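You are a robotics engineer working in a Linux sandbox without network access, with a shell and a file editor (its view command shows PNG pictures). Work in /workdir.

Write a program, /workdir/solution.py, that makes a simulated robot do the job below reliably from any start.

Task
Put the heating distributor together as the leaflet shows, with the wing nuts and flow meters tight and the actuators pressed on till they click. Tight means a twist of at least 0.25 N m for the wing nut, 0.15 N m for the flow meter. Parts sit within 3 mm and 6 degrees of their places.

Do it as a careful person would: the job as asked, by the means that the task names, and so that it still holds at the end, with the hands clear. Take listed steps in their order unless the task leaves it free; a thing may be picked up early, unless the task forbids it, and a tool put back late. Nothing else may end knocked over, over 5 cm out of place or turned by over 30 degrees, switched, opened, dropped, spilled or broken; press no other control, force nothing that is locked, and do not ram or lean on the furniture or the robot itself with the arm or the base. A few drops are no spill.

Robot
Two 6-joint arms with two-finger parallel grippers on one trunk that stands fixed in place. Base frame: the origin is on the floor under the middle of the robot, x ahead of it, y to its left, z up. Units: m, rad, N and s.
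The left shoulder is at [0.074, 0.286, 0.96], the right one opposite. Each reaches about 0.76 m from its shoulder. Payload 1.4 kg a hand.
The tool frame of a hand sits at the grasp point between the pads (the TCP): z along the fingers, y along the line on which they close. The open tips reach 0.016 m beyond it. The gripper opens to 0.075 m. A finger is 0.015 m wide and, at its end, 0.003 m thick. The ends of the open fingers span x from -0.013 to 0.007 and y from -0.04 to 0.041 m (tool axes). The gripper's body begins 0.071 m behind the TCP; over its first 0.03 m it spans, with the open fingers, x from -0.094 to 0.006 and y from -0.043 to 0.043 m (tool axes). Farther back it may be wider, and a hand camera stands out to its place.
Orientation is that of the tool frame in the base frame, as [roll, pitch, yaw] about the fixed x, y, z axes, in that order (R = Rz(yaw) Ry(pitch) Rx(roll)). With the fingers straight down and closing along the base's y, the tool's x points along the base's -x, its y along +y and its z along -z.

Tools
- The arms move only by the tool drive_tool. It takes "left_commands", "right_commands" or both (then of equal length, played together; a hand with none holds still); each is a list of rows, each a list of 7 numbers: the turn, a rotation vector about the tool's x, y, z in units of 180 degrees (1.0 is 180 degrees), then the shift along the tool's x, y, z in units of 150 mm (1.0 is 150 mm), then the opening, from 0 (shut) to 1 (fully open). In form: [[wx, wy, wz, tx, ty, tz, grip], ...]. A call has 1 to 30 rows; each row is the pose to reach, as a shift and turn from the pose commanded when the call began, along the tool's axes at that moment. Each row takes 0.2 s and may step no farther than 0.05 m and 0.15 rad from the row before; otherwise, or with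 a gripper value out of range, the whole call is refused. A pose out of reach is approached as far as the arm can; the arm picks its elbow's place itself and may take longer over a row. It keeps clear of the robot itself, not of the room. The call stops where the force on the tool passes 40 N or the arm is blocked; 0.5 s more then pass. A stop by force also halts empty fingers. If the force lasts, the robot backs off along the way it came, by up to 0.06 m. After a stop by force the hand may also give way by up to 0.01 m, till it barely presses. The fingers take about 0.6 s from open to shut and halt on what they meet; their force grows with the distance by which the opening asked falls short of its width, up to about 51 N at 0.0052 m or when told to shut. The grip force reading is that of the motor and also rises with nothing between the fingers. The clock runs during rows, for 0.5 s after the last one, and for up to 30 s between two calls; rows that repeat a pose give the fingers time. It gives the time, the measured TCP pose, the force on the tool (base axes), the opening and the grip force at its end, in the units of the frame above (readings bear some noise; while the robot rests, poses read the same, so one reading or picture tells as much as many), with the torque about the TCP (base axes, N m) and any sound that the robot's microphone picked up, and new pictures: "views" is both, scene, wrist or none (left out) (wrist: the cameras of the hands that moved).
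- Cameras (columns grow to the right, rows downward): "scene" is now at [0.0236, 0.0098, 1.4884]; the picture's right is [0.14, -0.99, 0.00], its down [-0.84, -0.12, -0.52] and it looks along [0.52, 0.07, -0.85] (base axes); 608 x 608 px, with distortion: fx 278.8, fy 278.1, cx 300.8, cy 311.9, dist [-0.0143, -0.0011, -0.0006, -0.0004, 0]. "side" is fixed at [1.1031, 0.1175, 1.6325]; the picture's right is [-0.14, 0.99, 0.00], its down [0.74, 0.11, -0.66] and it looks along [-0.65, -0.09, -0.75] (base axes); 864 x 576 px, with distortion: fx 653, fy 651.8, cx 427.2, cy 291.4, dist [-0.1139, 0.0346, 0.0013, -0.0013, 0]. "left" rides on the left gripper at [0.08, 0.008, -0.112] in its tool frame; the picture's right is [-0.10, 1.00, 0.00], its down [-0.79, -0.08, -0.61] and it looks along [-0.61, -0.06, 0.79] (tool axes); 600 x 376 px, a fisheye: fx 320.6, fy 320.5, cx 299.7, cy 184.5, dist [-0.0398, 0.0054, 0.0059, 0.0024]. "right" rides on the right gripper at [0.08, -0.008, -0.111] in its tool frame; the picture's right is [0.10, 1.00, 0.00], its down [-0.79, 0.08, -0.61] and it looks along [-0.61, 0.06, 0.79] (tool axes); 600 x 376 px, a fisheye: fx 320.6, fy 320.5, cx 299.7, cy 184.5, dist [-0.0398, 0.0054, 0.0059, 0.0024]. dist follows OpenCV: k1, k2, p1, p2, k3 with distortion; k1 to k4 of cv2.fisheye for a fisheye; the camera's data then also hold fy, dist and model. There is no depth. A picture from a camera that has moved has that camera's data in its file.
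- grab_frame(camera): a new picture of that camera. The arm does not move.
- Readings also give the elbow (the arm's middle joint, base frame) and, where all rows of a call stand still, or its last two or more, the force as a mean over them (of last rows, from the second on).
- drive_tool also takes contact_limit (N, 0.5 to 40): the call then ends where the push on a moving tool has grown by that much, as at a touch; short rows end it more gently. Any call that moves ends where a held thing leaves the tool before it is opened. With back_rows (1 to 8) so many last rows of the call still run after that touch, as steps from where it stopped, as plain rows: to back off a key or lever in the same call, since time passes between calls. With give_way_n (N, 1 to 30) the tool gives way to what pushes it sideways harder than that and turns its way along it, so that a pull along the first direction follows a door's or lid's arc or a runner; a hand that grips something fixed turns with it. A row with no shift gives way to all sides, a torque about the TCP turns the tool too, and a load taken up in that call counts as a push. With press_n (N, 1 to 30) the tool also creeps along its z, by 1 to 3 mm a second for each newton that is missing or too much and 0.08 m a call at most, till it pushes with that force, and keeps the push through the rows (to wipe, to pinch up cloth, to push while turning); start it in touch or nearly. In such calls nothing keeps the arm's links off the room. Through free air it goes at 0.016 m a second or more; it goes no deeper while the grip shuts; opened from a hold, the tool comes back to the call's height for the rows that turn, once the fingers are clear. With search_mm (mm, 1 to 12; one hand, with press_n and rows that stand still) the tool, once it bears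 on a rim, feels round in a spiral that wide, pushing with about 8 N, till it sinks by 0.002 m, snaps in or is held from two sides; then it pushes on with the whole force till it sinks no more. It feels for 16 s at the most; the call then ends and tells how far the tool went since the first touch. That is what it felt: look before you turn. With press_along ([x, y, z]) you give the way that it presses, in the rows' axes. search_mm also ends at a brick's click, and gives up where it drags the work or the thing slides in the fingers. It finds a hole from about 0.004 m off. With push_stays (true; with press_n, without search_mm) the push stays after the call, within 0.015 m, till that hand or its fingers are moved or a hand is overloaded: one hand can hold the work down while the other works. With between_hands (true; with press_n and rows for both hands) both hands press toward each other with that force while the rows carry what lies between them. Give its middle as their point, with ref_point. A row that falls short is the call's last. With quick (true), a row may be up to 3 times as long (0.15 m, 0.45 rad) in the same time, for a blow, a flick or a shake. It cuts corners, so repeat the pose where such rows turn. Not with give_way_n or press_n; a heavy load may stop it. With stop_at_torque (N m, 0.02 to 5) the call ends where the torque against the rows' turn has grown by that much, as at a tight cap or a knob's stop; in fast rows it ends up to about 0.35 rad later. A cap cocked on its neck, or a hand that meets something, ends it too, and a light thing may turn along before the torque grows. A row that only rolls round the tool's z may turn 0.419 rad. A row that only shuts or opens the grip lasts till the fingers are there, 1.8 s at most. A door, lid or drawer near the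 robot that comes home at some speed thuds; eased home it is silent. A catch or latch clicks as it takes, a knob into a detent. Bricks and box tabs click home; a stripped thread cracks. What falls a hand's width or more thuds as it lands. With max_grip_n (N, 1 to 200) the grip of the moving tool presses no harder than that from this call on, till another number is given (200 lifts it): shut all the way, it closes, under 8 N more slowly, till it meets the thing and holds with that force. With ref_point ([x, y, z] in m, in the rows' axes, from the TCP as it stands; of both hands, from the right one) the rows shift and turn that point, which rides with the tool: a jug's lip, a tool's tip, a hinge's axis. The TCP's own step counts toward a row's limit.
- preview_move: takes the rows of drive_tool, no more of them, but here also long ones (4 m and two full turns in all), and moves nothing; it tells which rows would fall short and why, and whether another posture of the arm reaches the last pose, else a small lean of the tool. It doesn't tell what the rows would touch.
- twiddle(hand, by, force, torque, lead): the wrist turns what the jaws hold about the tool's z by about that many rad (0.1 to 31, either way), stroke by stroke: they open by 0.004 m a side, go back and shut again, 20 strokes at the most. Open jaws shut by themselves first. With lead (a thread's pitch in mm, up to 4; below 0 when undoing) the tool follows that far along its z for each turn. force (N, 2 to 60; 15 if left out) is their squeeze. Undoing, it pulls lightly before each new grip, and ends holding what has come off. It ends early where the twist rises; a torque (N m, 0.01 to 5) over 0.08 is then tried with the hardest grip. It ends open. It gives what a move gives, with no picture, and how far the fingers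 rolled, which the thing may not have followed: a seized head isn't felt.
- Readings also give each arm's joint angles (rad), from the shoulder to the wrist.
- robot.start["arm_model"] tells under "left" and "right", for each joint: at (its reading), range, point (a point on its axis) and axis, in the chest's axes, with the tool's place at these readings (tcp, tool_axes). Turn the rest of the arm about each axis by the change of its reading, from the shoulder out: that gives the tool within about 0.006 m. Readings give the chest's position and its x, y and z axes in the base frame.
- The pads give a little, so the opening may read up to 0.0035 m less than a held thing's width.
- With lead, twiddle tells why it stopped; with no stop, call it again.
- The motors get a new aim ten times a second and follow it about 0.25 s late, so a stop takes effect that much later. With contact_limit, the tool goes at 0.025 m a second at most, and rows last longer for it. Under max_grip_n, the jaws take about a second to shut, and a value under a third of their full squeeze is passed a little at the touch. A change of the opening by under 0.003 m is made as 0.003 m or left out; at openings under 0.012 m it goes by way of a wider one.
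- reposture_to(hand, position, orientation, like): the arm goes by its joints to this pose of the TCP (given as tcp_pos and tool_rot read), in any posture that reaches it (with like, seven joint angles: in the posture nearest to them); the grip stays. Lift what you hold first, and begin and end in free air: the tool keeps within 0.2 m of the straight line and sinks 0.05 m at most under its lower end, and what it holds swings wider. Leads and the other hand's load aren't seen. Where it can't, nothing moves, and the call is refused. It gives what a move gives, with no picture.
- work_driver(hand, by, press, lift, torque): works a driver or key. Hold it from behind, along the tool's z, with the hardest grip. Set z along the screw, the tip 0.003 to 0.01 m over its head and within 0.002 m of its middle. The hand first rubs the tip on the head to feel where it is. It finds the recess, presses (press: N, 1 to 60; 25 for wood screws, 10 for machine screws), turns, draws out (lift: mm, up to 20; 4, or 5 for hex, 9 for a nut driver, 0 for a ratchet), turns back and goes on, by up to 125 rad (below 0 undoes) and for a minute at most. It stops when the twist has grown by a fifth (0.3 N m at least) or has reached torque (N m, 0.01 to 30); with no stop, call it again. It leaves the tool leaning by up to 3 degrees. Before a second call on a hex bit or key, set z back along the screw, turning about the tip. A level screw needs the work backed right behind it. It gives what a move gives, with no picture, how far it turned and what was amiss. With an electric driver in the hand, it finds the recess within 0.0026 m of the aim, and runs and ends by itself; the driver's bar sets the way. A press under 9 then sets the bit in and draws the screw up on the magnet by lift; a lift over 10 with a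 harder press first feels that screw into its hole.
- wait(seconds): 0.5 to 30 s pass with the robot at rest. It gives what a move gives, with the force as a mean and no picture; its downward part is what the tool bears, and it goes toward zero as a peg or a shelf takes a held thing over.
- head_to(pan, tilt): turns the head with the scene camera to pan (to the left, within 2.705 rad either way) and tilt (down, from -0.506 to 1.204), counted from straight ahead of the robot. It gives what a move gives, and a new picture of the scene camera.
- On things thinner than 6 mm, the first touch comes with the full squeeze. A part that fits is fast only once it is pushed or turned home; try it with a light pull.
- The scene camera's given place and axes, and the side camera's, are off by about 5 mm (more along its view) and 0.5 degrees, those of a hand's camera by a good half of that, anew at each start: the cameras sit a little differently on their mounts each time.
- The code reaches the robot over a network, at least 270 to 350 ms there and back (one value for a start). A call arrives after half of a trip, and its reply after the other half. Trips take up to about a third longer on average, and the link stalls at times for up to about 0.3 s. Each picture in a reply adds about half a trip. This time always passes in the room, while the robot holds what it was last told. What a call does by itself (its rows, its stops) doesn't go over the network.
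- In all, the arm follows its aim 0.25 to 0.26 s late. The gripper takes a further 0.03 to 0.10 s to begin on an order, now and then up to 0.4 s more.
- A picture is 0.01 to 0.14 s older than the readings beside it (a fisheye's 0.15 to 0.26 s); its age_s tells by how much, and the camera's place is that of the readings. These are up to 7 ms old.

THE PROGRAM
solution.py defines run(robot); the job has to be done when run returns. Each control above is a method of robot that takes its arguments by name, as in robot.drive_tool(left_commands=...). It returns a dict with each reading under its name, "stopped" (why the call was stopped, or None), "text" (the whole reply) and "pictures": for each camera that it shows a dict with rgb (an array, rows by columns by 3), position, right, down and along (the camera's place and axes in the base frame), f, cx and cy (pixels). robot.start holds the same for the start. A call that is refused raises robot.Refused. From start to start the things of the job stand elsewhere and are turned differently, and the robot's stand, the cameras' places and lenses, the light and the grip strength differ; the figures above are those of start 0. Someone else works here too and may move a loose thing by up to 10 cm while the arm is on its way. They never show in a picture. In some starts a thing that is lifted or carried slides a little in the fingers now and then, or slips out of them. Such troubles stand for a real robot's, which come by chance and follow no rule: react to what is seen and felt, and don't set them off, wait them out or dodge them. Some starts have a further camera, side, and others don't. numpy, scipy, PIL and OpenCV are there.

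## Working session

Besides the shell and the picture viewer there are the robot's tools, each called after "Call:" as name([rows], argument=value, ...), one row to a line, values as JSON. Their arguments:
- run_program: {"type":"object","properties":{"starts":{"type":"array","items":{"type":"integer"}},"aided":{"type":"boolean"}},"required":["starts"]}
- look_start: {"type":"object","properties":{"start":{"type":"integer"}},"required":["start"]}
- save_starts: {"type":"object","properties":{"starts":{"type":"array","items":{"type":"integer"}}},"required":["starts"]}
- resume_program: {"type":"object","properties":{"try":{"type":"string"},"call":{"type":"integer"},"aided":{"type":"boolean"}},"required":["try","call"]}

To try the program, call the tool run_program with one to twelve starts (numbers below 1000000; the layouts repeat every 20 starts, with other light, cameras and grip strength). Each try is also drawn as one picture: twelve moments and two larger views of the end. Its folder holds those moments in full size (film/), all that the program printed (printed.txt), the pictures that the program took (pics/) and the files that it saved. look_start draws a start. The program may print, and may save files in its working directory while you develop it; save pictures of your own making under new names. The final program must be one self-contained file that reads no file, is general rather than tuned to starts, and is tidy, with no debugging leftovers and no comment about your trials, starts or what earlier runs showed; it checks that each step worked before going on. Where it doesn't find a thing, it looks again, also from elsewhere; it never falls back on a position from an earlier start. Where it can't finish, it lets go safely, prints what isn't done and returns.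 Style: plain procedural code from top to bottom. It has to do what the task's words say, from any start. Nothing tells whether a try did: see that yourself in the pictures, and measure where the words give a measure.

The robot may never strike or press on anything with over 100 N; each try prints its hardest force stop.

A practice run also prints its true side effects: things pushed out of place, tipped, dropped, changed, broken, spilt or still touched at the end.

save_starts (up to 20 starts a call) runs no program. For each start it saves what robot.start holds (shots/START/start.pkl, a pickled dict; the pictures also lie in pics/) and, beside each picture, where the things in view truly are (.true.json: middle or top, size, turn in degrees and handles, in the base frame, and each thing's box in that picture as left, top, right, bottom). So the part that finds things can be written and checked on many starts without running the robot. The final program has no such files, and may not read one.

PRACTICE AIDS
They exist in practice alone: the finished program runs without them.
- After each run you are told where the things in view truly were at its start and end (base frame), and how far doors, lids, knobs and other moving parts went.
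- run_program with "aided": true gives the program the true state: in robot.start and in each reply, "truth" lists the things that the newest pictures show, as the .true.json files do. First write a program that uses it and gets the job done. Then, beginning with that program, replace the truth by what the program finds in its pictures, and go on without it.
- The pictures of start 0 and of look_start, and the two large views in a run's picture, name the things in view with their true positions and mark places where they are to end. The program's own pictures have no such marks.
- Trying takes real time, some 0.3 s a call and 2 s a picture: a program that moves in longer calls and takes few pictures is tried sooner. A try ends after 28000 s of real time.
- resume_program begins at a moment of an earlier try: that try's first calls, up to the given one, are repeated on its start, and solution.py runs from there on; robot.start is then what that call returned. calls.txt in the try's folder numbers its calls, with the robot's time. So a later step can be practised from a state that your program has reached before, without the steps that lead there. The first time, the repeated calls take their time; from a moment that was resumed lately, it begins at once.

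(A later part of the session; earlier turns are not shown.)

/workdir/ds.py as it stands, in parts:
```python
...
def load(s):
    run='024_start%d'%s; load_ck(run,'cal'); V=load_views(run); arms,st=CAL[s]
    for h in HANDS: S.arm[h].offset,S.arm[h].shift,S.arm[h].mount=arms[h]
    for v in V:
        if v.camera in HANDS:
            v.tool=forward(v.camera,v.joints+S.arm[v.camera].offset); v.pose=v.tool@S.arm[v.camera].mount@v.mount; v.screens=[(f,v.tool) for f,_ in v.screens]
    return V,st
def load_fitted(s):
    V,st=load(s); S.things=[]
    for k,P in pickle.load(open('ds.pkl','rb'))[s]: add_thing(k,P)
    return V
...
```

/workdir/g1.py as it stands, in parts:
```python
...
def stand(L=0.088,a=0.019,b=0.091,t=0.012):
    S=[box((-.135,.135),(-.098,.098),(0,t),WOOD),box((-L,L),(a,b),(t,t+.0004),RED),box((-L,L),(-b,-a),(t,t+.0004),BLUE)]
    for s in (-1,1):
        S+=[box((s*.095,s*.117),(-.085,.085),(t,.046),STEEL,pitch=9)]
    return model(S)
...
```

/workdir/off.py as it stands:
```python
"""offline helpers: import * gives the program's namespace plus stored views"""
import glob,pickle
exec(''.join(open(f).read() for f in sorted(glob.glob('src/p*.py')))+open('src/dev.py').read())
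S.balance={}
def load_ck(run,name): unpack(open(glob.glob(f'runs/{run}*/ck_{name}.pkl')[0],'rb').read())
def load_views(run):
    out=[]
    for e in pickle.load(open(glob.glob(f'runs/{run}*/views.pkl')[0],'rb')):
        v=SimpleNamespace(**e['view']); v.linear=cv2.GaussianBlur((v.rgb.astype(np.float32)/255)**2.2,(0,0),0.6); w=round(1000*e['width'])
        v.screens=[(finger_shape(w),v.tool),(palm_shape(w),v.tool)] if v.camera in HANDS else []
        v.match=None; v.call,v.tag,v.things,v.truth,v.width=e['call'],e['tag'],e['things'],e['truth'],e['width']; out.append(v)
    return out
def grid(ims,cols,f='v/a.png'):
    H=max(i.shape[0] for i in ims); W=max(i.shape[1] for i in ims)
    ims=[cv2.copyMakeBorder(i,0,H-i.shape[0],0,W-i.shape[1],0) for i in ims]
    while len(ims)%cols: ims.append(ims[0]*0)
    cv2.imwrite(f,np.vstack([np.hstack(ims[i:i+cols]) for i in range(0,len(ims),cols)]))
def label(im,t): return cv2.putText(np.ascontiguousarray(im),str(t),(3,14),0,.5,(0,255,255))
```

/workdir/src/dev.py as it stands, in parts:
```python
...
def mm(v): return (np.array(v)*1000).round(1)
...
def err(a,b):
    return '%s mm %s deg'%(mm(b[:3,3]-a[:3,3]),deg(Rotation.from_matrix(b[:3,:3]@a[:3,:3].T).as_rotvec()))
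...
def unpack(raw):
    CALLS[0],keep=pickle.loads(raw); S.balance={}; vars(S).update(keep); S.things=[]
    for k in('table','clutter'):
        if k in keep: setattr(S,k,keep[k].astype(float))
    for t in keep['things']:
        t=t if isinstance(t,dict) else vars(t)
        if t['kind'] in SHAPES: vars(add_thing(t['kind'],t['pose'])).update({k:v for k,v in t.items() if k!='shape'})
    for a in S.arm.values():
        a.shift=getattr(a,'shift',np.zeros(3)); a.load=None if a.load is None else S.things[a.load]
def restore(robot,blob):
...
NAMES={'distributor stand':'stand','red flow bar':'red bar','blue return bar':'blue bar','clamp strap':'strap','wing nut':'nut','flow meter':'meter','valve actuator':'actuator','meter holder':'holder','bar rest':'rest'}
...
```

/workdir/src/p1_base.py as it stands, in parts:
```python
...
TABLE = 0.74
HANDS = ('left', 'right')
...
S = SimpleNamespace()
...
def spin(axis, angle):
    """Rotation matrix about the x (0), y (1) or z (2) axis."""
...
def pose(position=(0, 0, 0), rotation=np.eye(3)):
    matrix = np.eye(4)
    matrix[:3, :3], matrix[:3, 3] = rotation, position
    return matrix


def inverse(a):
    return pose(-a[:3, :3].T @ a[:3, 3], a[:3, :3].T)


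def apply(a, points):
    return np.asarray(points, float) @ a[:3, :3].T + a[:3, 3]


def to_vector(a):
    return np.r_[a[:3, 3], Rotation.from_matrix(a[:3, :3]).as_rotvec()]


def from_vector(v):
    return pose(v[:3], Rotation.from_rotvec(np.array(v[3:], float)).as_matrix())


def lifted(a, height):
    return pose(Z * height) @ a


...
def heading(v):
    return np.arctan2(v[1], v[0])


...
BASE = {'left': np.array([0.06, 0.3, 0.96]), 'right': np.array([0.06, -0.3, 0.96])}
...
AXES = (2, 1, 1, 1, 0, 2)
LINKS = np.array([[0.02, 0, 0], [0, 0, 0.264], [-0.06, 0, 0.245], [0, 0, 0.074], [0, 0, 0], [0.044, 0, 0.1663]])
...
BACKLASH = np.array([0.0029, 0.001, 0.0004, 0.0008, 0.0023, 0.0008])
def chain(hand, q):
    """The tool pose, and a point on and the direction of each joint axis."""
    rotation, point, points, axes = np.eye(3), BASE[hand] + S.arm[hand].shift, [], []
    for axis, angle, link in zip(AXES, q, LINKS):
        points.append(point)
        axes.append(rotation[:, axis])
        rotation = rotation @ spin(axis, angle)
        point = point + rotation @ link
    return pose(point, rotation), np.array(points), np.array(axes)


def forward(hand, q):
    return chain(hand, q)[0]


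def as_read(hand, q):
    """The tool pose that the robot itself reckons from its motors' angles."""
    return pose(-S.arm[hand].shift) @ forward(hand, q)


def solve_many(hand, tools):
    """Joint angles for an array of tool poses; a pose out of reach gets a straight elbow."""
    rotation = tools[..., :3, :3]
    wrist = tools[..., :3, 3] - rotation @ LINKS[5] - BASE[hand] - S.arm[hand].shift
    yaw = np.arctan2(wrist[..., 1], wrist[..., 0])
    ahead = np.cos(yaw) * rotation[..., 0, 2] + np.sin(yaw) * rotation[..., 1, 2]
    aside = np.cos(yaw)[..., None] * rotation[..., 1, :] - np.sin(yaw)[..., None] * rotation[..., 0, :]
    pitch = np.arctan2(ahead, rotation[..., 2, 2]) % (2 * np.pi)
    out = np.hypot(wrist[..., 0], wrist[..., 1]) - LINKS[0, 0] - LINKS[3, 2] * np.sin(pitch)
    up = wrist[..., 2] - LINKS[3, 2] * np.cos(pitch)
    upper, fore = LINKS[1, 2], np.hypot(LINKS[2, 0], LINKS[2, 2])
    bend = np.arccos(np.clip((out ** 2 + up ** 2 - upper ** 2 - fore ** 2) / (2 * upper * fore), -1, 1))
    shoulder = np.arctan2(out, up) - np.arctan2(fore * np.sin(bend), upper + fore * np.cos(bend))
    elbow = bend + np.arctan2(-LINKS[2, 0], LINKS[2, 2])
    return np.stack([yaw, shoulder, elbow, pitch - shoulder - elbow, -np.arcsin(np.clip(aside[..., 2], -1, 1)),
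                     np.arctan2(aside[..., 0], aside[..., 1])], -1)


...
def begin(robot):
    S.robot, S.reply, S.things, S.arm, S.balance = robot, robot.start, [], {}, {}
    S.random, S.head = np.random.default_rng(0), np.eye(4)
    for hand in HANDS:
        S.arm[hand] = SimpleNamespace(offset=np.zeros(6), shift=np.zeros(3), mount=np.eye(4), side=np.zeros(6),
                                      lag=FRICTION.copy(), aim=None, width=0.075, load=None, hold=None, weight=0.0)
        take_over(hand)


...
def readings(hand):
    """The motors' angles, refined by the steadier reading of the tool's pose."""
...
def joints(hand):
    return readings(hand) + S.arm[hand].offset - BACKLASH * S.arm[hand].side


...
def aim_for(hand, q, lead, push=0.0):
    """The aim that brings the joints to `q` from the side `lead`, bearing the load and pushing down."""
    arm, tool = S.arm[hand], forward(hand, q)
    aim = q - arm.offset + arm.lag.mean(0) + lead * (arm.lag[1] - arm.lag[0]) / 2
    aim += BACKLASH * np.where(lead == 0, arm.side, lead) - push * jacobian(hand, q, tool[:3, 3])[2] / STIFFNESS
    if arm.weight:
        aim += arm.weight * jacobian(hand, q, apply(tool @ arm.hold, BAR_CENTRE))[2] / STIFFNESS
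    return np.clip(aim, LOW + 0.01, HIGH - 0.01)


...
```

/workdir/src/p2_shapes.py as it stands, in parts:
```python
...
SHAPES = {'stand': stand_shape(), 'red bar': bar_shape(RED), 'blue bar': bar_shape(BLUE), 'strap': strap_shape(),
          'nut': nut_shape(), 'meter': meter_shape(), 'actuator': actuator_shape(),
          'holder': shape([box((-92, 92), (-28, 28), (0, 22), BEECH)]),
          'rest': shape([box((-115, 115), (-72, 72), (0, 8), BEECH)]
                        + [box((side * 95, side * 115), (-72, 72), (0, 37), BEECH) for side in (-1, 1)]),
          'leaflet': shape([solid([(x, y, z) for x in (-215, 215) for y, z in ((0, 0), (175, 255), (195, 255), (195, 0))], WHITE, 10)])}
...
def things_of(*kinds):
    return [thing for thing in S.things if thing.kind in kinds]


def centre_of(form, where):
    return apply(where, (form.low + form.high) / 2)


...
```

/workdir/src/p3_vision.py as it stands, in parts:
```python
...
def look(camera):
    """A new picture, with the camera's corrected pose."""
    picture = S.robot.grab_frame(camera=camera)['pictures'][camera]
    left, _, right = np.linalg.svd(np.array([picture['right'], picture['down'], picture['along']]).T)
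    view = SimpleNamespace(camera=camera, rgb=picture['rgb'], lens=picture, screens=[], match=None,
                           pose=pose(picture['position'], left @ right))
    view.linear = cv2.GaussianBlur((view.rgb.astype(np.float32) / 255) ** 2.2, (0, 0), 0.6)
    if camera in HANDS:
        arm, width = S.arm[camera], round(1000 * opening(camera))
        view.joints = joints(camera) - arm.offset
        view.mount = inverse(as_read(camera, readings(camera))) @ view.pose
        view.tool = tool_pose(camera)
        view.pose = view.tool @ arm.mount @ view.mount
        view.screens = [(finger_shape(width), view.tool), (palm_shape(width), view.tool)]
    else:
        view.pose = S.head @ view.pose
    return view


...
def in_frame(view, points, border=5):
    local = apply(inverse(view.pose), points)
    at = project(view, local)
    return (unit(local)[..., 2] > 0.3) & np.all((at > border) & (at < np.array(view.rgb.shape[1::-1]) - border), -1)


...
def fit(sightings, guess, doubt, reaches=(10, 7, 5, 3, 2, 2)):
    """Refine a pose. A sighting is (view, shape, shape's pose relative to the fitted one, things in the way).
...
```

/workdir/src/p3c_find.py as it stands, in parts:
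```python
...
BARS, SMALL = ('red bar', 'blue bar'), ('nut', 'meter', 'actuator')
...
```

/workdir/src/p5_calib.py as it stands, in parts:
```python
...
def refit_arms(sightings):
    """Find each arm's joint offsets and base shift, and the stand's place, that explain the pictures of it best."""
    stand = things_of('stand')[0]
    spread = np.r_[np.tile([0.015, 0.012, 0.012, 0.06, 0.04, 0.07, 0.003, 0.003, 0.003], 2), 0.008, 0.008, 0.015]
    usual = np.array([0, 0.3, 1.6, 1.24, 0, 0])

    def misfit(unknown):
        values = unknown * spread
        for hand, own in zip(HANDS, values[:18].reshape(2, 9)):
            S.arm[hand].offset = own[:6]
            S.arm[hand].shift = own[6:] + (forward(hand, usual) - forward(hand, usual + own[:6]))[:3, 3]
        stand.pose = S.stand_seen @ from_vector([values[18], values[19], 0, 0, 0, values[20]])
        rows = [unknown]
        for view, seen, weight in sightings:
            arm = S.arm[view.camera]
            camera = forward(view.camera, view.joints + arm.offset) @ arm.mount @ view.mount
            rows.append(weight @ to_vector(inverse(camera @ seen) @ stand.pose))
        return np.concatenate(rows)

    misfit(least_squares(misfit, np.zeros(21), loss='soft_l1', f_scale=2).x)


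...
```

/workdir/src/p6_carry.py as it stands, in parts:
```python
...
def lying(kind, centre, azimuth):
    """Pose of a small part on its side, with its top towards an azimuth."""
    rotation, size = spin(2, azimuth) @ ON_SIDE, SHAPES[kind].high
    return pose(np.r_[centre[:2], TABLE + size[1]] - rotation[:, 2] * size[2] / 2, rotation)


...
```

```bash
cd /workdir; cat > h1.py <<'E'
# true camera poses from all things at their true places
from ds import *
def true_things(things,truth):
    out=[]
    for k,P in things:
        if k in('rest','leaflet','holder'): continue
        c=centre_of(SHAPES[k],P); T=[t for t in truth or [] if NAMES.get(t['name'])==k and np.linalg.norm(t['centre']-c)<.025]
        if not T: continue
        t=T[0]; R=spin(2,np.radians(t['yaw'])); tc=np.array(t['centre'])
        if k=='stand': out.append((k,pose([*tc[:2],TABLE],R)))
        elif 'bar' in k:
            if t['tilt']<3: out.append((k,pose(tc+R@[0.017,0,0.0035],R)))
        elif k=='strap':
            if tc[2]<.749 or abs(tc[2]-.822)<.001: out.append((k,pose(tc-.0075*Z+[0,0,.0005],R)))
        elif tc[2]<.762 and (k!='nut' or tc[2]>.7475):
            P=lying(k,tc,np.radians(t['yaw']-90) if k=='nut' else heading(P[:3,2])); out.append((k,P))
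    return out
def measure(v,things):
    tt=[(k,P) for k,P in true_things(things,v.truth) if np.linalg.norm(P[:3,3]-v.pose[:3,3])<.42 and in_frame(v,centre_of(SHAPES[k],P),10)]
    if len(tt)<3 and not any(k=='stand' for k,_ in tt): return None
    F=[]
    for dz in (0,.008):
        sg=[(v,SHAPES[k],inverse(v.pose)@P,v.screens+[(SHAPES[a],b) for a,b in tt if b is not P and k in('stand',)+BARS]) for k,P in tt]
        F.append(fit(sg,lifted(v.pose,dz),[.008]*3+[.02]*3,(20,14,10,7,5,3,2,2)))
    f=max(F,key=lambda f:f.hits)
    if f.share<.4 or f.hits<60: return None
    cam=v.pose@inverse(f.pose)@v.pose
    W=np.linalg.cholesky(np.linalg.inv(4*np.linalg.inv(f.information)+np.diag(np.square([.0012]*3+[.004]*3)))).T
    return v.camera,v.joints,S.arm[v.camera].mount@v.mount,cam,W,v.tag,v.call,f.share
D={}
if sys.argv[1]=='0':
    for run,ck in(('025','cal'),('026','bars'),('027','straps'),('029','straps')):
        load_ck(run,ck)
        for v in load_views(run):
            if v.camera in HANDS and (v.width>.05 or v.tag=='locate'):
                m=measure(v,v.things)
                if m: D.setdefault(3,[]).append(m)
for s in STARTS[:4] if sys.argv[1]=='0' else STARTS[4:]:
    V=load_fitted(s); th=[(t.kind,t.pose) for t in S.things]
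    D[s]=[m for m in (measure(v,th) for v in V if v.camera in HANDS) if m]
print({s:len(d) for s,d in D.items()}); pickle.dump(D,open('h1_%s.pkl'%sys.argv[1],'wb'))
E
export OMP_NUM_THREADS=1; (python3 h1.py 0 & python3 h1.py 1; wait) 2>&1 | tail
```

```text
{3: 37, 100: 23, 102: 23, 104: 24, 107: 22}
{108: 24, 110: 23, 112: 22, 115: 23, 116: 22, 119: 23}
```

```bash
cd /workdir; cat > h2.py <<'E'
from off import *
load_ck('029','straps')
D={**pickle.load(open('h1_0.pkl','rb')),**pickle.load(open('h1_1.pkl','rb'))}
def fk(h,q,shift):
    S.arm[h].shift=shift; return chain(h,q)
def feats(h,q):
    T,P,A=fk(h,q,np.zeros(3)); hand=apply(T,(-.035,0,-.09)); fore=(P[2]+P[3])/2; up=(P[1]+P[2])/2
    tq=lambda j,pts: sum(m*9.81*np.cross(p-P[j],-Z)@A[j] for m,p in pts)
    H=[(1.0,hand),(.4,P[4]),(.3,P[3])]
    return np.array([0,tq(1,H+[(.9,fore),(1.4,up)]),tq(2,H+[(.9,fore)]),tq(3,H[:2]),tq(4,H[:1]),tq(5,H[:1])])
usual=np.array([0,.3,1.6,1.24,0,0]); f0=feats('left',usual); print(f0)
sp=np.r_[.015,.012,.012,.06,.04,.07,.003,.003,.003]
def solve(h,M,c,tilt=0,cs=0):
    Fs=[feats(h,m[1])-f0 for m in M]
    def res(u):
        o=u[:9]*sp; sh=o[6:]+(fk(h,usual,np.zeros(3))[0]-fk(h,usual+o[:6],np.zeros(3))[0])[:3,3]
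        B=pose(BASE[h])@from_vector([0,0,0,u[9]*tilt,u[10]*tilt,0])@pose(-BASE[h])
        return np.r_[u,np.concatenate([m[4]@to_vector(inverse(B@fk(h,m[1]+o[:6]+c*(1+cs*u[11])*F,sh)[0]@m[2])@m[3]) for m,F in zip(M,Fs)])]
    r=least_squares(res,np.zeros(12),loss='soft_l1',f_scale=2); return r
if __name__=='__main__':
  for name,c,tilt in (('none',np.zeros(6),0),('tilt',np.zeros(6),.008),('s1',np.r_[0,.001,.001,0,0,0],0),('s2',np.r_[0,.002,.002,0,0,0],0),('s3',np.r_[0,.003,.003,0,0,0],0),('s2w',np.r_[0,.002,.002,.006,.006,.006],0)):
    cost=[solve(h,[m for m in D[s] if m[0]==h],c,tilt).cost for s in D for h in HANDS]; print(name,round(sum(cost)),np.round(cost))
E
python3 h2.py
```

```text
[ 0.      7.7392  5.2136 -0.0855  0.      0.    ]
none 533 [23. 77. 12. 29. 25. 24.  9. 31. 21. 39. 18. 25. 12. 38.  9. 21.  8. 28. 10. 21. 19. 32.]
tilt 394 [16. 38. 10. 18. 22. 20.  9. 25. 19. 33. 12. 18. 11. 29.  9. 17.  8. 16.  8. 18. 19. 18.]
s1 517 [26. 66. 12. 30. 23. 23.  8. 28. 22. 40. 19. 26.  9. 35. 10. 19.  8. 28. 11. 21. 20. 32.]
s2 579 [36. 64. 15. 35. 25. 24. 10. 28. 24. 44. 22. 31. 12. 36. 12. 19. 12. 32. 16. 23. 24. 34.]
s3 712 [53. 71. 20. 42. 30. 28. 14. 32. 29. 50. 26. 42. 19. 40. 17. 22. 19. 40. 24. 28. 30. 38.]
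s2w 515 [33. 59. 14. 29. 22. 26.  8. 25. 22. 40. 19. 27.  9. 33. 12. 18.  9. 28. 13. 19. 19. 30.]
```

```bash
cd /workdir; cat > h3.py <<'E'
from h2 import *
def chain2(h,q,E):
    T=pose(BASE[h])
    for j,(ax,a,l) in enumerate(zip(AXES,q,LINKS)):
        T=T@E[j]@pose(rotation=spin(ax,a))@pose(l)
    return T
def solve2(h,M,spec,c=np.zeros(6)):
    Fs=[feats(h,m[1])-f0 for m in M]; keys=list(spec); sg=np.array([spec[k] for k in keys])
    def res(u):
        E=np.zeros((7,6)); cc=c.copy(); gain=np.zeros(6)
        for k,x in zip(keys,u*sg):
            if k[0]=='c': cc[k[1]]+=x
            elif k[0]=='g': gain[k[1]]+=x
            else: E[k]+=x
        E=[from_vector(e) for e in E]
        return np.r_[u,np.concatenate([m[4]@to_vector(inverse(chain2(h,m[1]+cc*F+gain*(m[1]-usual),E)@E[6]@m[2])@m[3]) for m,F in zip(M,Fs)])]
    r=least_squares(res,np.zeros(len(keys)),loss='soft_l1',f_scale=2,max_nfev=25); n=len(keys)
    return (2*4*(np.sqrt(1+r.fun[n:]**2/4)-1)).sum()/2,r.cost,r.x*sg
base={(0,5):.02,(1,4):.02,(2,4):.02,(3,4):.06,(4,3):.04,(5,5):.07,(0,0):.01,(0,1):.01,(0,2):.01}
ALT={'base':{},'tilt':{(0,3):.02,(0,4):.02},'mount':{(6,k):(.002 if k<3 else .01) for k in range(6)},'sag':{('c',1):.002,('c',2):.002,('c',3):.01},
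 'gain':{('g',k):.01 for k in range(6)},'len':{(2,2):.003,(3,2):.003,(3,0):.003,(4,2):.003},'tw1':{(1,3):.02},'tw2':{(2,3):.02,(2,5):.02},'tw3':{(3,3):.02,(3,5):.02}}
if __name__=='__main__':
  for name in sys.argv[1:]:
    spec=dict(base)
    for n in name.split('+'): spec.update(ALT[n])
    R=[solve2(h,[m for m in D[s] if m[0]==h],spec) for s in D for h in HANDS]; Xs=np.array([r[2] for r in R])*1000
    print(name,'data',round(sum(r[0] for r in R)),'total',round(sum(r[1] for r in R)),'\n  mean',Xs.mean(0).round(1),'\n  std ',Xs.std(0).round(1),flush=True)
E
export OMP_NUM_THREADS=1; (python3 h3.py base tilt mount sag gain > t1.txt & python3 h3.py len tw1 tw2 tw3 tilt+sag > t2.txt; wait); cat t1.txt t2.txt
```

```text
[ 0.      7.7392  5.2136 -0.0855  0.      0.    ]
base data 494 total 530 
  mean [  0.1   2.4   1.4   6.3   3.3 -12.7   0.6   0.6  -0.2] 
  std  [ 6.8  8.   8.9 49.2 23.3 48.7 12.1  2.8  2.7]
tilt data 317 total 362 
  mean [  0.8  13.3  -0.    6.1   1.4 -10.6   0.6   0.1  -0.3   0.5 -12.8] 
  std  [ 6.7  6.6  6.8 49.1 24.2 46.3 12.   2.5  2.6  4.5  8. ]
mount data 341 total 392 
  mean [  0.1   3.5   0.9   8.5   3.9 -12.3   1.1   0.8  -0.6  -0.3   0.2  -1.1  -0.3  -4.4  -0.4] 
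  std  [ 6.6  7.1  9.4 49.5 23.2 48.  12.2  3.2  2.6  0.6  0.7  1.4  2.5  3.4  1.1]
sag data 407 total 452 
  mean [ -0.6  -5.7   2.6   5.1   3.1 -13.3   0.9   1.   -1.9   0.8   0.2   6.7] 
  std  [ 6.9  6.7  7.9 46.9 23.2 49.1 11.9  2.9  2.7  0.5  0.6  3.2]
gain data 404 total 454 
  mean [ -0.9  -6.7   4.2   5.6   3.3 -13.1   1.5   0.9  -2.4   1.8   2.8  -4.   -7.2   1.   -1.3] 
  std  [ 7.1  6.5  8.5 47.7 23.3 48.7 12.1  2.7  2.8  3.2  2.7  2.2  3.2  2.4  1. ]
[ 0.      7.7392  5.2136 -0.0855  0.      0.    ]
len data 429 total 478 
  mean [ -0.5   5.3  -1.9   6.6   3.1 -13.2   1.4   1.   -2.2  -0.2  -0.9  -0.   -2.5] 
  std  [ 6.8  7.2  7.  47.6 23.2 49.  11.9  3.2  2.6  0.8  1.   0.6  1.6]
tw1 data 447 total 485 
  mean [  0.1   3.    1.1   6.    2.2 -11.9   0.6   0.5  -0.   -1.5] 
  std  [ 6.8  7.9  8.9 49.2 24.9 47.5 12.1  2.8  2.6  8.8]
tw2 data 453 total 492 
  mean [  3.2   2.9   0.9   6.2   2.  -12.5   0.6   0.2  -0.1   1.8  -3.5] 
  std  [ 7.8  7.6  8.8 49.3 23.4 48.1 12.1  2.9  2.5  4.2  7.9]
tw3 data 442 total 480 
  mean [  1.3   2.8   0.6   6.7   2.1 -12.8   0.8   0.2  -0.2   2.4   0. ] 
  std  [ 6.5  7.5  8.4 49.2 24.  48.9 12.2  2.6  2.6  6.3  2.6]
tilt+sag data 264 total 311 
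  mean [  0.2   5.8   1.2   5.7   1.7 -11.3   0.9   0.5  -1.9   0.8 -12.5   0.8   0.2   5.6] 
  std  [ 6.6  7.4  6.1 47.7 23.9 46.8 11.8  2.6  2.7  4.1  7.4  0.4  0.4  2.7]
```

```bash
cd /workdir; cat > h4.py <<'E'
from h3 import *
import h3
name=sys.argv[1]; spec=dict(base)
for n in name.split('+'): spec.update(ALT[n])
spec[(0,4)]=.04 if (0,4) in spec else 1e-6; spec[(1,4)]=.04
R=[solve2(h,[m for m in D[s] if m[0]==h],spec) for s in D for h in HANDS]; Xs=np.array([r[2] for r in R])*1000
print(name,'data',round(sum(r[0] for r in R)),list(spec))
np.set_printoptions(precision=1)
if len(sys.argv)>2: print(Xs)
print(Xs.mean(0)); print(Xs.std(0))
E
export OMP_NUM_THREADS=1; (python3 h4.py tilt+sag+mount 1 > t1.txt & python3 h4.py tilt+sag+mount+gain+len > t2.txt; wait); cat t1.txt t2.txt
```

```text
[ 0.      7.7392  5.2136 -0.0855  0.      0.    ]
tilt+sag+mount data 156 [(0, 5), (1, 4), (2, 4), (3, 4), (4, 3), (5, 5), (0, 0), (0, 1), (0, 2), (0, 3), (0, 4), ('c', 1), ('c', 2), ('c', 3), (6, 0), (6, 1), (6, 2), (6, 3), (6, 4), (6, 5)]
[[  -0.3   18.6    9.    36.6  -19.2  -58.7    9.6    1.4   -0.6   -0.1  -22.4    0.3    0.3    3.4   -0.4   -0.9   -0.3   -1.7   -1.    -0.2]
 [  -2.9    6.8    1.9  110.5  -30.   -14.3   24.2   -4.9   -6.9   -5.7  -16.9    1.     0.9    4.8   -0.8    0.2    1.2   -2.5   -4.3   -0.5]
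 [   5.6    9.6   -2.7    5.8   18.7  -46.1    0.3    1.3   -2.4    3.6  -12.3    0.6   -0.1    3.4   -1.1    0.7    1.1   -0.1   -1.2   -1.6]
 [   4.7    9.8    5.   -33.5    7.5  -85.2   -7.3    3.4   -3.2    2.   -24.5    1.     0.1    6.1    0.7   -0.3   -1.9   -1.9   -2.8   -1.2]
 [  -6.5   -9.8   -6.1  -99.9    1.3   16.3  -28.     2.2   -0.2    8.7    0.5    1.8   -0.1    6.1   -1.4    0.4    0.8    5.9   -6.6   -0.1]
 [  -9.    12.8   -1.5   12.7  -33.5   51.6    1.5   -4.3   -2.3   -5.   -10.8    0.4    0.1    0.4   -1.5    0.3    1.2   -2.5    2.     0.7]
 [  -0.    -1.1   -1.6  -27.6   -4.1   40.5   -9.1   -2.5    1.4    2.8   -2.3    0.5    0.2    7.8   -0.1    0.6   -1.    -1.4   -2.1    0.2]
 [  -1.8   -4.7   -8.5   61.1    4.1 -103.    10.9    2.8   -9.    -3.1   -9.8    1.1    0.1    4.7    0.5   -0.    -1.4   -5.6   -2.2   -1.7]
 [  -3.     9.4    1.7   25.2  -16.    19.9    5.    -3.9   -2.3   -2.5  -17.2    0.7    0.5    8.    -0.1    1.1    0.9   -0.6   -8.2   -0.8]
 [  10.2   17.7    5.1  -21.5   48.9  -33.7   -2.9    5.6    1.4    0.9  -14.1   -0.3    0.4    3.2    0.4   -0.7   -3.2    0.2   -9.5    0.1]
 [   0.2   14.3   10.5   33.4    2.2   26.9   10.1    0.8   -1.2    0.4  -21.3    0.4    0.5    3.1   -0.4   -1.    -0.4   -2.5    1.2    1.6]
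 [   0.3   12.6   10.2    8.    -2.7   68.4    4.    -3.5   -1.2    0.8  -18.7    0.4    1.1    5.1   -0.9    0.     0.3    2.1   -4.5    1.2]
 [  10.7    0.5  -10.4  -62.5   32.6   18.7  -18.1   -0.6    0.4    4.    -1.     1.4   -0.     4.8    0.     0.7   -1.3    0.7   -0.9   -0.4]
 [  -2.7   17.3    9.    61.2    7.7  -55.1   16.4    4.9   -2.5    2.5  -21.     0.8   -0.2    4.6   -1.3   -1.    -0.7   -1.6   -6.9    0. ]
 [  -0.5    5.6    2.4  -25.3   -1.2   22.1   -6.1   -1.7    0.4    0.2  -11.5    0.6    0.1    4.     0.2    1.5    0.2   -5.1   -2.8   -1.1]
 [  13.5    8.9    1.2  -50.    43.5  -11.4  -12.5    2.7   -0.8    0.4  -18.8    0.9    0.6    4.6    0.9   -0.3   -1.7    2.    -2.6    0.1]
 [   4.4  -10.    -3.9  -26.8   22.4  -41.4   -7.8    3.6   -4.9   -1.6   -2.5    1.     0.7    3.    -0.8    0.1   -0.3   -3.4   -2.9   -1. ]
 [  -7.4    9.1    3.    14.1  -26.7  -51.9    4.1    1.3   -1.    -5.4  -13.7    0.4    0.1    2.    -0.2   -0.7   -0.6    0.9   -4.3   -0.3]
 [   5.4   14.6   -1.2   23.5   41.1   55.2    7.1    1.7    1.6    6.8   -9.9    0.3    0.     3.7   -0.2    0.1   -0.5   -2.8   -2.9    0.9]
 [  -2.8   18.2   -1.3   53.6   -6.3    3.3   10.5   -0.6   -1.5    6.   -16.5    0.8   -0.     5.1   -0.3   -0.4   -2.4   -1.3   -1.3    0.5]
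 [  -0.     3.2   -6.7   57.3    1.1  -11.2   10.2    2.    -2.3    1.    -5.7    0.8    0.6    9.    -0.5    0.5   -1.5    3.4   -6.7   -0.8]
 [ -11.7   21.8   -4.1   11.4  -33.9  -51.9    2.1    0.1   -1.1   -4.2  -18.5    0.2    0.2    3.9   -1.1    0.9   -0.2   -0.6   -3.1   -2. ]]
[  0.3   8.4   0.5   7.6   2.6 -11.    1.1   0.5  -1.7   0.6 -13.1   0.7   0.3   4.6  -0.4   0.1  -0.5  -0.8  -3.3  -0.3]
[ 6.2  8.8  5.9 47.1 23.8 46.1 11.6  2.9  2.5  3.8  7.2  0.4  0.3  1.9  0.7  0.7  1.2  2.6  2.8  0.9]
[ 0.      7.7392  5.2136 -0.0855  0.      0.    ]
tilt+sag+mount+gain+len data 122 [(0, 5), (1, 4), (2, 4), (3, 4), (4, 3), (5, 5), (0, 0), (0, 1), (0, 2), (0, 3), (0, 4), ('c', 1), ('c', 2), ('c', 3), (6, 0), (6, 1), (6, 2), (6, 3), (6, 4), (6, 5), ('g', 0), ('g', 1), ('g', 2), ('g', 3), ('g', 4), ('g', 5), (2, 2), (3, 2), (3, 0), (4, 2)]
[  0.4  10.7   1.2   6.5   2.9 -10.7   1.8   0.5  -1.5   1.4 -14.9   0.5   0.2   4.2  -0.4   0.1  -0.4  -0.9  -3.4  -0.3   1.3   0.4  -0.7  -1.   -3.8  -0.8  -0.4  -0.4
   0.1  -0.1]
[ 6.1  8.2  6.  46.2 23.7 45.9 11.5  3.1  2.   3.9  8.   0.2  0.3  2.1  0.7  0.7  1.   2.5  2.9  0.9  2.1  1.6  0.9  1.4  2.6  0.8  0.7  0.8  0.5  1. ]
```

```bash
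cd /workdir; cat > h5.py <<'E'
from h3 import *
c=np.r_[0,.0007,.0003,.005,0,0]
J={(0,5):.02,(1,4):.02,(2,4):.02,(3,4):.06,(4,3):.04,(5,5):.07,(6,4):.006,(6,0):.001,(6,1):.001,(6,2):.002,(6,3):.003}
O={'world':{(0,0):.012,(0,1):.012,(0,2):.012},'rad':{(1,0):.012,(1,1):.012,(1,2):.012},'fore':{(3,0):.012,(3,1):.012,(3,2):.012},'wr':{(4,0):.012,(4,1):.012,(4,2):.012},'roll':{(5,0):.012,(5,1):.012,(5,2):.012},'tilt':{(0,3):.01,(0,4):.02}}
for name in sys.argv[1:]:
    spec=dict(J)
    for n in name.split('+'): spec.update(O[n])
    R=[solve2(h,[m for m in D[s] if m[0]==h],spec,c) for s in D for h in HANDS]; Xs=np.array([r[2] for r in R])*1000
    print(name,'data',round(sum(r[0] for r in R)),'total',round(sum(r[1] for r in R)),'\n  mean',Xs.mean(0).round(1),'\n  std ',Xs.std(0).round(1),flush=True)
    if name=='roll': print(Xs.round(1))
E
export OMP_NUM_THREADS=1; (python3 h5.py world rad fore world+tilt > t1.txt & python3 h5.py wr roll roll+world+tilt > t2.txt; wait); cat t1.txt t2.txt
```

```text
[ 0.      7.7392  5.2136 -0.0855  0.      0.    ]
world data 300 total 355 
  mean [ -0.3  -3.4   2.2   7.4   3.8 -13.   -3.8  -0.2   0.1  -0.6  -0.4   1.3   1.   -1.5] 
  std  [ 6.6  6.8  8.7 48.5 23.1 49.   3.2  0.5  0.6  1.4  1.7 12.2  3.3  2.6]
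rad data 681 total 757 
  mean [ -2.6  -0.6  -0.3   6.4   3.  -15.1  -3.3  -0.3   0.2  -0.6  -0.4   0.5   0.5  -1.1] 
  std  [ 9.5  9.6 14.1 47.  23.3 50.2  3.2  0.8  0.9  2.7  1.7 10.7  4.6  3.1]
fore data 810 total 870 
  mean [ -2.5   0.2   0.5   4.9   3.1 -15.   -3.3  -0.2   0.2  -0.2  -0.4  -0.1   0.4   0.4] 
  std  [ 9.4 17.3  1.4 33.4 23.4 50.1  3.4  0.8  0.9  1.6  1.6  7.6  4.6  4.3]
world+tilt data 170 total 227 
  mean [  0.3   6.3   1.2   7.2   2.5 -11.3  -3.1  -0.3   0.1  -0.5  -0.6   1.1   0.6  -1.8   0.4 -12. ] 
  std  [ 6.3  4.5  6.8 48.  23.8 46.9  2.6  0.5  0.6  1.3  1.7 11.9  3.   2.4  3.5  6.5]
[ 0.      7.7392  5.2136 -0.0855  0.      0.    ]
wr data 838 total 919 
  mean [ -2.6   5.3  -4.    4.2   3.1 -15.   -3.3  -0.1   0.1   0.2  -0.4   0.2   0.4  -1.2] 
  std  [ 9.5 20.  19.9 50.8 23.3 50.1  3.2  0.6  1.   2.4  1.8  7.2  4.8  2.6]
roll data 851 total 917 
  mean [ -1.9   3.1  -1.9   4.3   3.4 -14.5  -3.3  -0.2   0.1  -0.   -0.5   0.    0.2  -0.4] 
  std  [12.5 17.3 19.7 52.8 24.1 50.6  3.3  0.6  1.   0.1  1.8  7.3  4.2  3.3]
[[ -13.2  -18.1   19.8   36.3  -25.7  -71.9    2.     1.    -1.3    0.1   -0.5  -10.6    9.6    4.3]
 [ -26.5   55.7  -44.6  100.7  -25.8  -39.7   -6.6   -0.2    2.4   -0.    -1.3   -9.5   -7.    -1.7]
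 [   9.3    2.9   -3.6    2.1   11.4  -41.5   -0.5   -0.7    0.4    0.1    0.3    1.2   -0.8    2.1]
 [   7.3  -11.2   11.5  -37.1   17.8  -88.9   -3.5    0.5   -0.1   -0.1   -1.4    3.9    5.9   -2.2]
 [  -4.8  -24.9   44.4 -130.2   -4.6   20.    -5.4   -0.8    0.7   -0.2    4.7   19.6   -5.2   -6.9]
 [ -15.3    7.2    2.9    3.9  -28.3   42.2    1.9   -0.7    0.     0.    -1.8    1.4   -0.3    1. ]
 [  -2.1  -10.    13.1  -33.6   -7.4   39.8   -2.1   -0.2    0.3   -0.1   -1.5    5.2   -4.    -4.9]
 [ -10.1   26.3  -39.1   55.4    6.1 -115.4   -1.    -0.3    0.7    0.    -3.4   -2.3   -0.1    1.4]
 [  -2.    -4.7   -1.    26.4  -18.9   21.4   -7.8    0.6    1.     0.1   -0.6   -4.7   -2.7    4.1]
 [  13.9   -6.7    8.8  -18.7   55.7  -34.2  -10.2    0.2   -0.6   -0.1   -0.3   -0.6    4.5   -1.9]
 [  14.3   -0.2    5.6   32.3   -2.8   45.3    0.8    0.3   -1.5    0.1   -0.7   -7.2   -1.9    2.3]
 [  -6.4   -3.8    6.7   10.1    2.6   61.3   -4.    -0.2    0.5    0.1    0.6   -1.5   -1.3    1.8]
 [  12.5   -2.7   12.5  -82.3   29.7   21.2    0.1   -0.1    0.3   -0.2    0.3   14.    -4.3   -8.6]
 [ -18.2   26.4  -22.1   67.1   10.2  -74.5   -8.6   -1.6   -2.5    0.1   -0.9   -8.2    1.     3.5]
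 [   0.6   -6.7    3.9  -26.3   -5.8   22.9   -1.8    0.     1.4   -0.    -3.4    5.    -4.3   -1.1]
 [  19.4   -7.2    8.6  -55.    56.3  -10.5   -2.6    0.7    0.4   -0.1    1.8    6.3    7.6   -4.4]
 [   9.7  -11.5    8.7  -40.2   23.5  -37.4   -2.8   -0.3    0.1   -0.    -2.2    7.5   -1.5   -0.7]
 [ -12.2   10.3  -12.7   17.3  -19.4  -61.8   -4.3   -0.1   -0.2    0.     0.6   -1.4    1.2    0.2]
 [   7.7    6.3   -9.3   30.1   33.2   61.9   -3.1   -0.    -0.2    0.    -1.9   -5.     2.4    1.6]
 [ -12.8   20.9  -28.3   61.5   -8.1   -6.8   -1.6   -0.5   -0.6   -0.    -0.4   -4.9   -0.4   -1. ]
 [   4.3    9.7  -18.2   60.6    1.    -6.9   -7.    -0.1    0.1    0.     2.5   -6.1    3.6    1.4]
 [ -18.1   10.7   -9.5   13.2  -25.   -64.9   -4.8   -1.     0.6    0.    -0.7   -1.1    3.3    0.4]]
roll+world+tilt data 161 total 214 
  mean [  0.3   6.8   0.7   7.3   2.5 -11.3  -3.   -0.3   0.1  -0.   -0.6   0.3  -0.1  -0.8   1.4   0.7  -2.    0.5 -12.1] 
  std  [ 6.2  4.3  6.8 48.3 23.8 46.8  2.6  0.5  0.5  0.1  1.7  0.9  1.   1.8 12.   3.2  2.4  3.6  6.7]
```

```bash
cd /workdir
cat > sub.py <<'E'
def sub(f,a,b,n=1):
    f='src/'+f if f[0]=='p' and not f.startswith('pl') else f
    s=open(f).read(); assert s.count(a)>=1,(f,a); assert n is None or s.count(a)==n,(f,a,s.count(a)); open(f,'w').write(s.replace(a,b))
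E
python3 - <<'E'
from sub import sub
f='p1_base.py'
sub(f,"rotation, point, points, axes = np.eye(3), BASE[hand] + S.arm[hand].shift, [], []","rotation, point, points, axes = S.arm[hand].base[:3, :3], apply(S.arm[hand].base, BASE[hand]), [], []")
sub(f,"    return pose(-S.arm[hand].shift) @ forward(hand, q)\n",'''    return inverse(S.arm[hand].base) @ forward(hand, q)


def offsets(hand, q):
    """By how much the joints stand off their motors' angles: a constant, and the sag under the arm's weight."""
    moments = np.cumsum(([8.5, 5.3, 1.76] * np.sin(np.cumsum(q[1:4]) - [0, 0.24, 0]))[::-1])[::-1]
    return S.arm[hand].offset + np.r_[0, [0.0007, 0.0003, 0.005] * (moments - [7.7, 5.2, 0]), 0, 0]
''')
sub(f,"""    rotation = tools[..., :3, :3]
    wrist = tools[..., :3, 3] - rotation @ LINKS[5] - BASE[hand] - S.arm[hand].shift
""","""    tools = inverse(S.arm[hand].base) @ tools
    rotation = tools[..., :3, :3]
    wrist = tools[..., :3, 3] - rotation @ LINKS[5] - BASE[hand]
""")
sub(f,"shift=np.zeros(3), mount","base=np.eye(4), mount")
sub(f,"    return readings(hand) + S.arm[hand].offset - BACKLASH * S.arm[hand].side","    q = readings(hand)\n    return q + offsets(hand, q) - BACKLASH * S.arm[hand].side")
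sub(f,"aim = q - arm.offset + arm.lag","aim = q - offsets(hand, q) + arm.lag")
sub('p3_vision.py',"view.joints = joints(camera) - arm.offset","view.joints = readings(camera) - BACKLASH * arm.side")
f='p5_calib.py'
sub(f,"""np.tile([0.015, 0.012, 0.012, 0.06, 0.04, 0.07, 0.003, 0.003, 0.003], 2), 0.008, 0.008, 0.015]""","""np.tile([10, 7, 9, 60, 35, 60, 3, 3, 3, 4, 7], 2), 8, 8, 15] / 1000""")
sub(f,"""        for hand, own in zip(HANDS, values[:18].reshape(2, 9)):
            S.arm[hand].offset = own[:6]
            S.arm[hand].shift = own[6:] + (forward(hand, usual) - forward(hand, usual + own[:6]))[:3, 3]
        stand.pose = S.stand_seen @ from_vector([values[18], values[19], 0, 0, 0, values[20]])""","""        for hand, own in zip(HANDS, values[:22].reshape(2, 11)):
            arm = S.arm[hand]
            arm.offset, arm.base = own[:6] + [0, 0.007, 0, 0, 0, 0], from_vector([0, 0, 0, own[9], own[10] - 0.013, 0])
            arm.base[:3, 3] = own[6:9] + (as_read(hand, usual) - forward(hand, usual + arm.offset))[:3, 3]
        stand.pose = S.stand_seen @ from_vector([values[22], values[23], 0, 0, 0, values[24]])""")
sub(f,"""            arm = S.arm[view.camera]
            camera = forward(view.camera, view.joints + arm.offset) @ arm.mount @ view.mount""","""            hand = view.camera
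            camera = forward(hand, view.joints + offsets(hand, view.joints)) @ S.arm[hand].mount @ view.mount""")
sub(f,"np.zeros(21)","np.zeros(25)")
sub(f,"joint offsets and base shift","joint offsets and base pose")
s=open('src/dev.py').read().replace("a.shift=getattr(a,'shift',np.zeros(3));","a.base=getattr(a,'base',pose(getattr(a,'shift',np.zeros(3))));"); open('src/dev.py','w').write(s)
E
cat > h6.py <<'E'
# new refit on the calibration views only; error of the camera in all other views
from off import *
C=pickle.load(open('c5.pkl','rb')); D={**pickle.load(open('h1_0.pkl','rb')),**pickle.load(open('h1_1.pkl','rb'))}; OUT={}; E=[]
for s in C:
    run='024_start%d'%s; load_ck(run,'cal'); true,sight=C[s]
    refit_arms([(SimpleNamespace(camera=h,joints=q,mount=inverse(S.arm[h].mount)@m),seen,w) for h,q,m,seen,w in sight]); st=things_of('stand')[0]
    OUT[s]={h:(S.arm[h].offset,S.arm[h].base,S.arm[h].mount) for h in HANDS},st.pose
    e=[]
    for h,q,m,cam,W,tag,call,sh in D[s]:
        if tag!='cal':
            p=apply(inverse(cam),cam[:3,3]+cam[:3,2]*(TABLE-cam[2,3])/cam[2,2]); e.append(apply(forward(h,q+offsets(h,q))@m,p)-apply(cam,p))
    print(s,err(true,st.pose),mm(np.abs(e).max(0))); E+=e
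print(mm(np.mean(E,0)),mm(np.std(E,0))); pickle.dump(OUT,open('c7.pkl','wb'))
E
python3 h6.py; sed -i 's/S.arm\[h\].offset,S.arm\[h\].shift,S.arm\[h\].mount=arms/S.arm[h].offset,S.arm[h].base,S.arm[h].mount=arms/; s/v.joints+S.arm\[v.camera\].offset/v.joints+offsets(v.camera,v.joints)/' ds.py
```

```text
100 [0.1 1.6 0. ] mm [ 0.   0.  -0.1] deg [1.9 3.3 1.8]
102 [-0.9 -2.1  0. ] mm [0.  0.  0.2] deg [2.9 2.4 3.8]
104 [2.3 1.6 0. ] mm [ 0.   0.  -0.6] deg [4.7 1.  1.7]
107 [1.7 1.5 0. ] mm [ 0.   0.  -0.6] deg [1.9 3.2 3. ]
108 [ 0.4 -0.6  0. ] mm [0.  0.  0.1] deg [1.7 2.5 1.5]
110 [0.6 0.8 0. ] mm [ 0.   0.  -0.2] deg [4.2 2.2 2.2]
112 [2.9 0.7 0. ] mm [ 0.   0.  -0.4] deg [3.5 1.7 1.9]
115 [-1.1  0.9  0. ] mm [ 0.   0.  -0.3] deg [1.8 1.7 1.1]
116 [0.1 0.8 0. ] mm [0.  0.  0.1] deg [2.2 2.  2.5]
119 [ 0.5 -0.9  0. ] mm [0.  0.  0.1] deg [2.1 3.3 3.6]
[ 0.6 -0.3 -0.3] [1.6 1.3 1.3]
```

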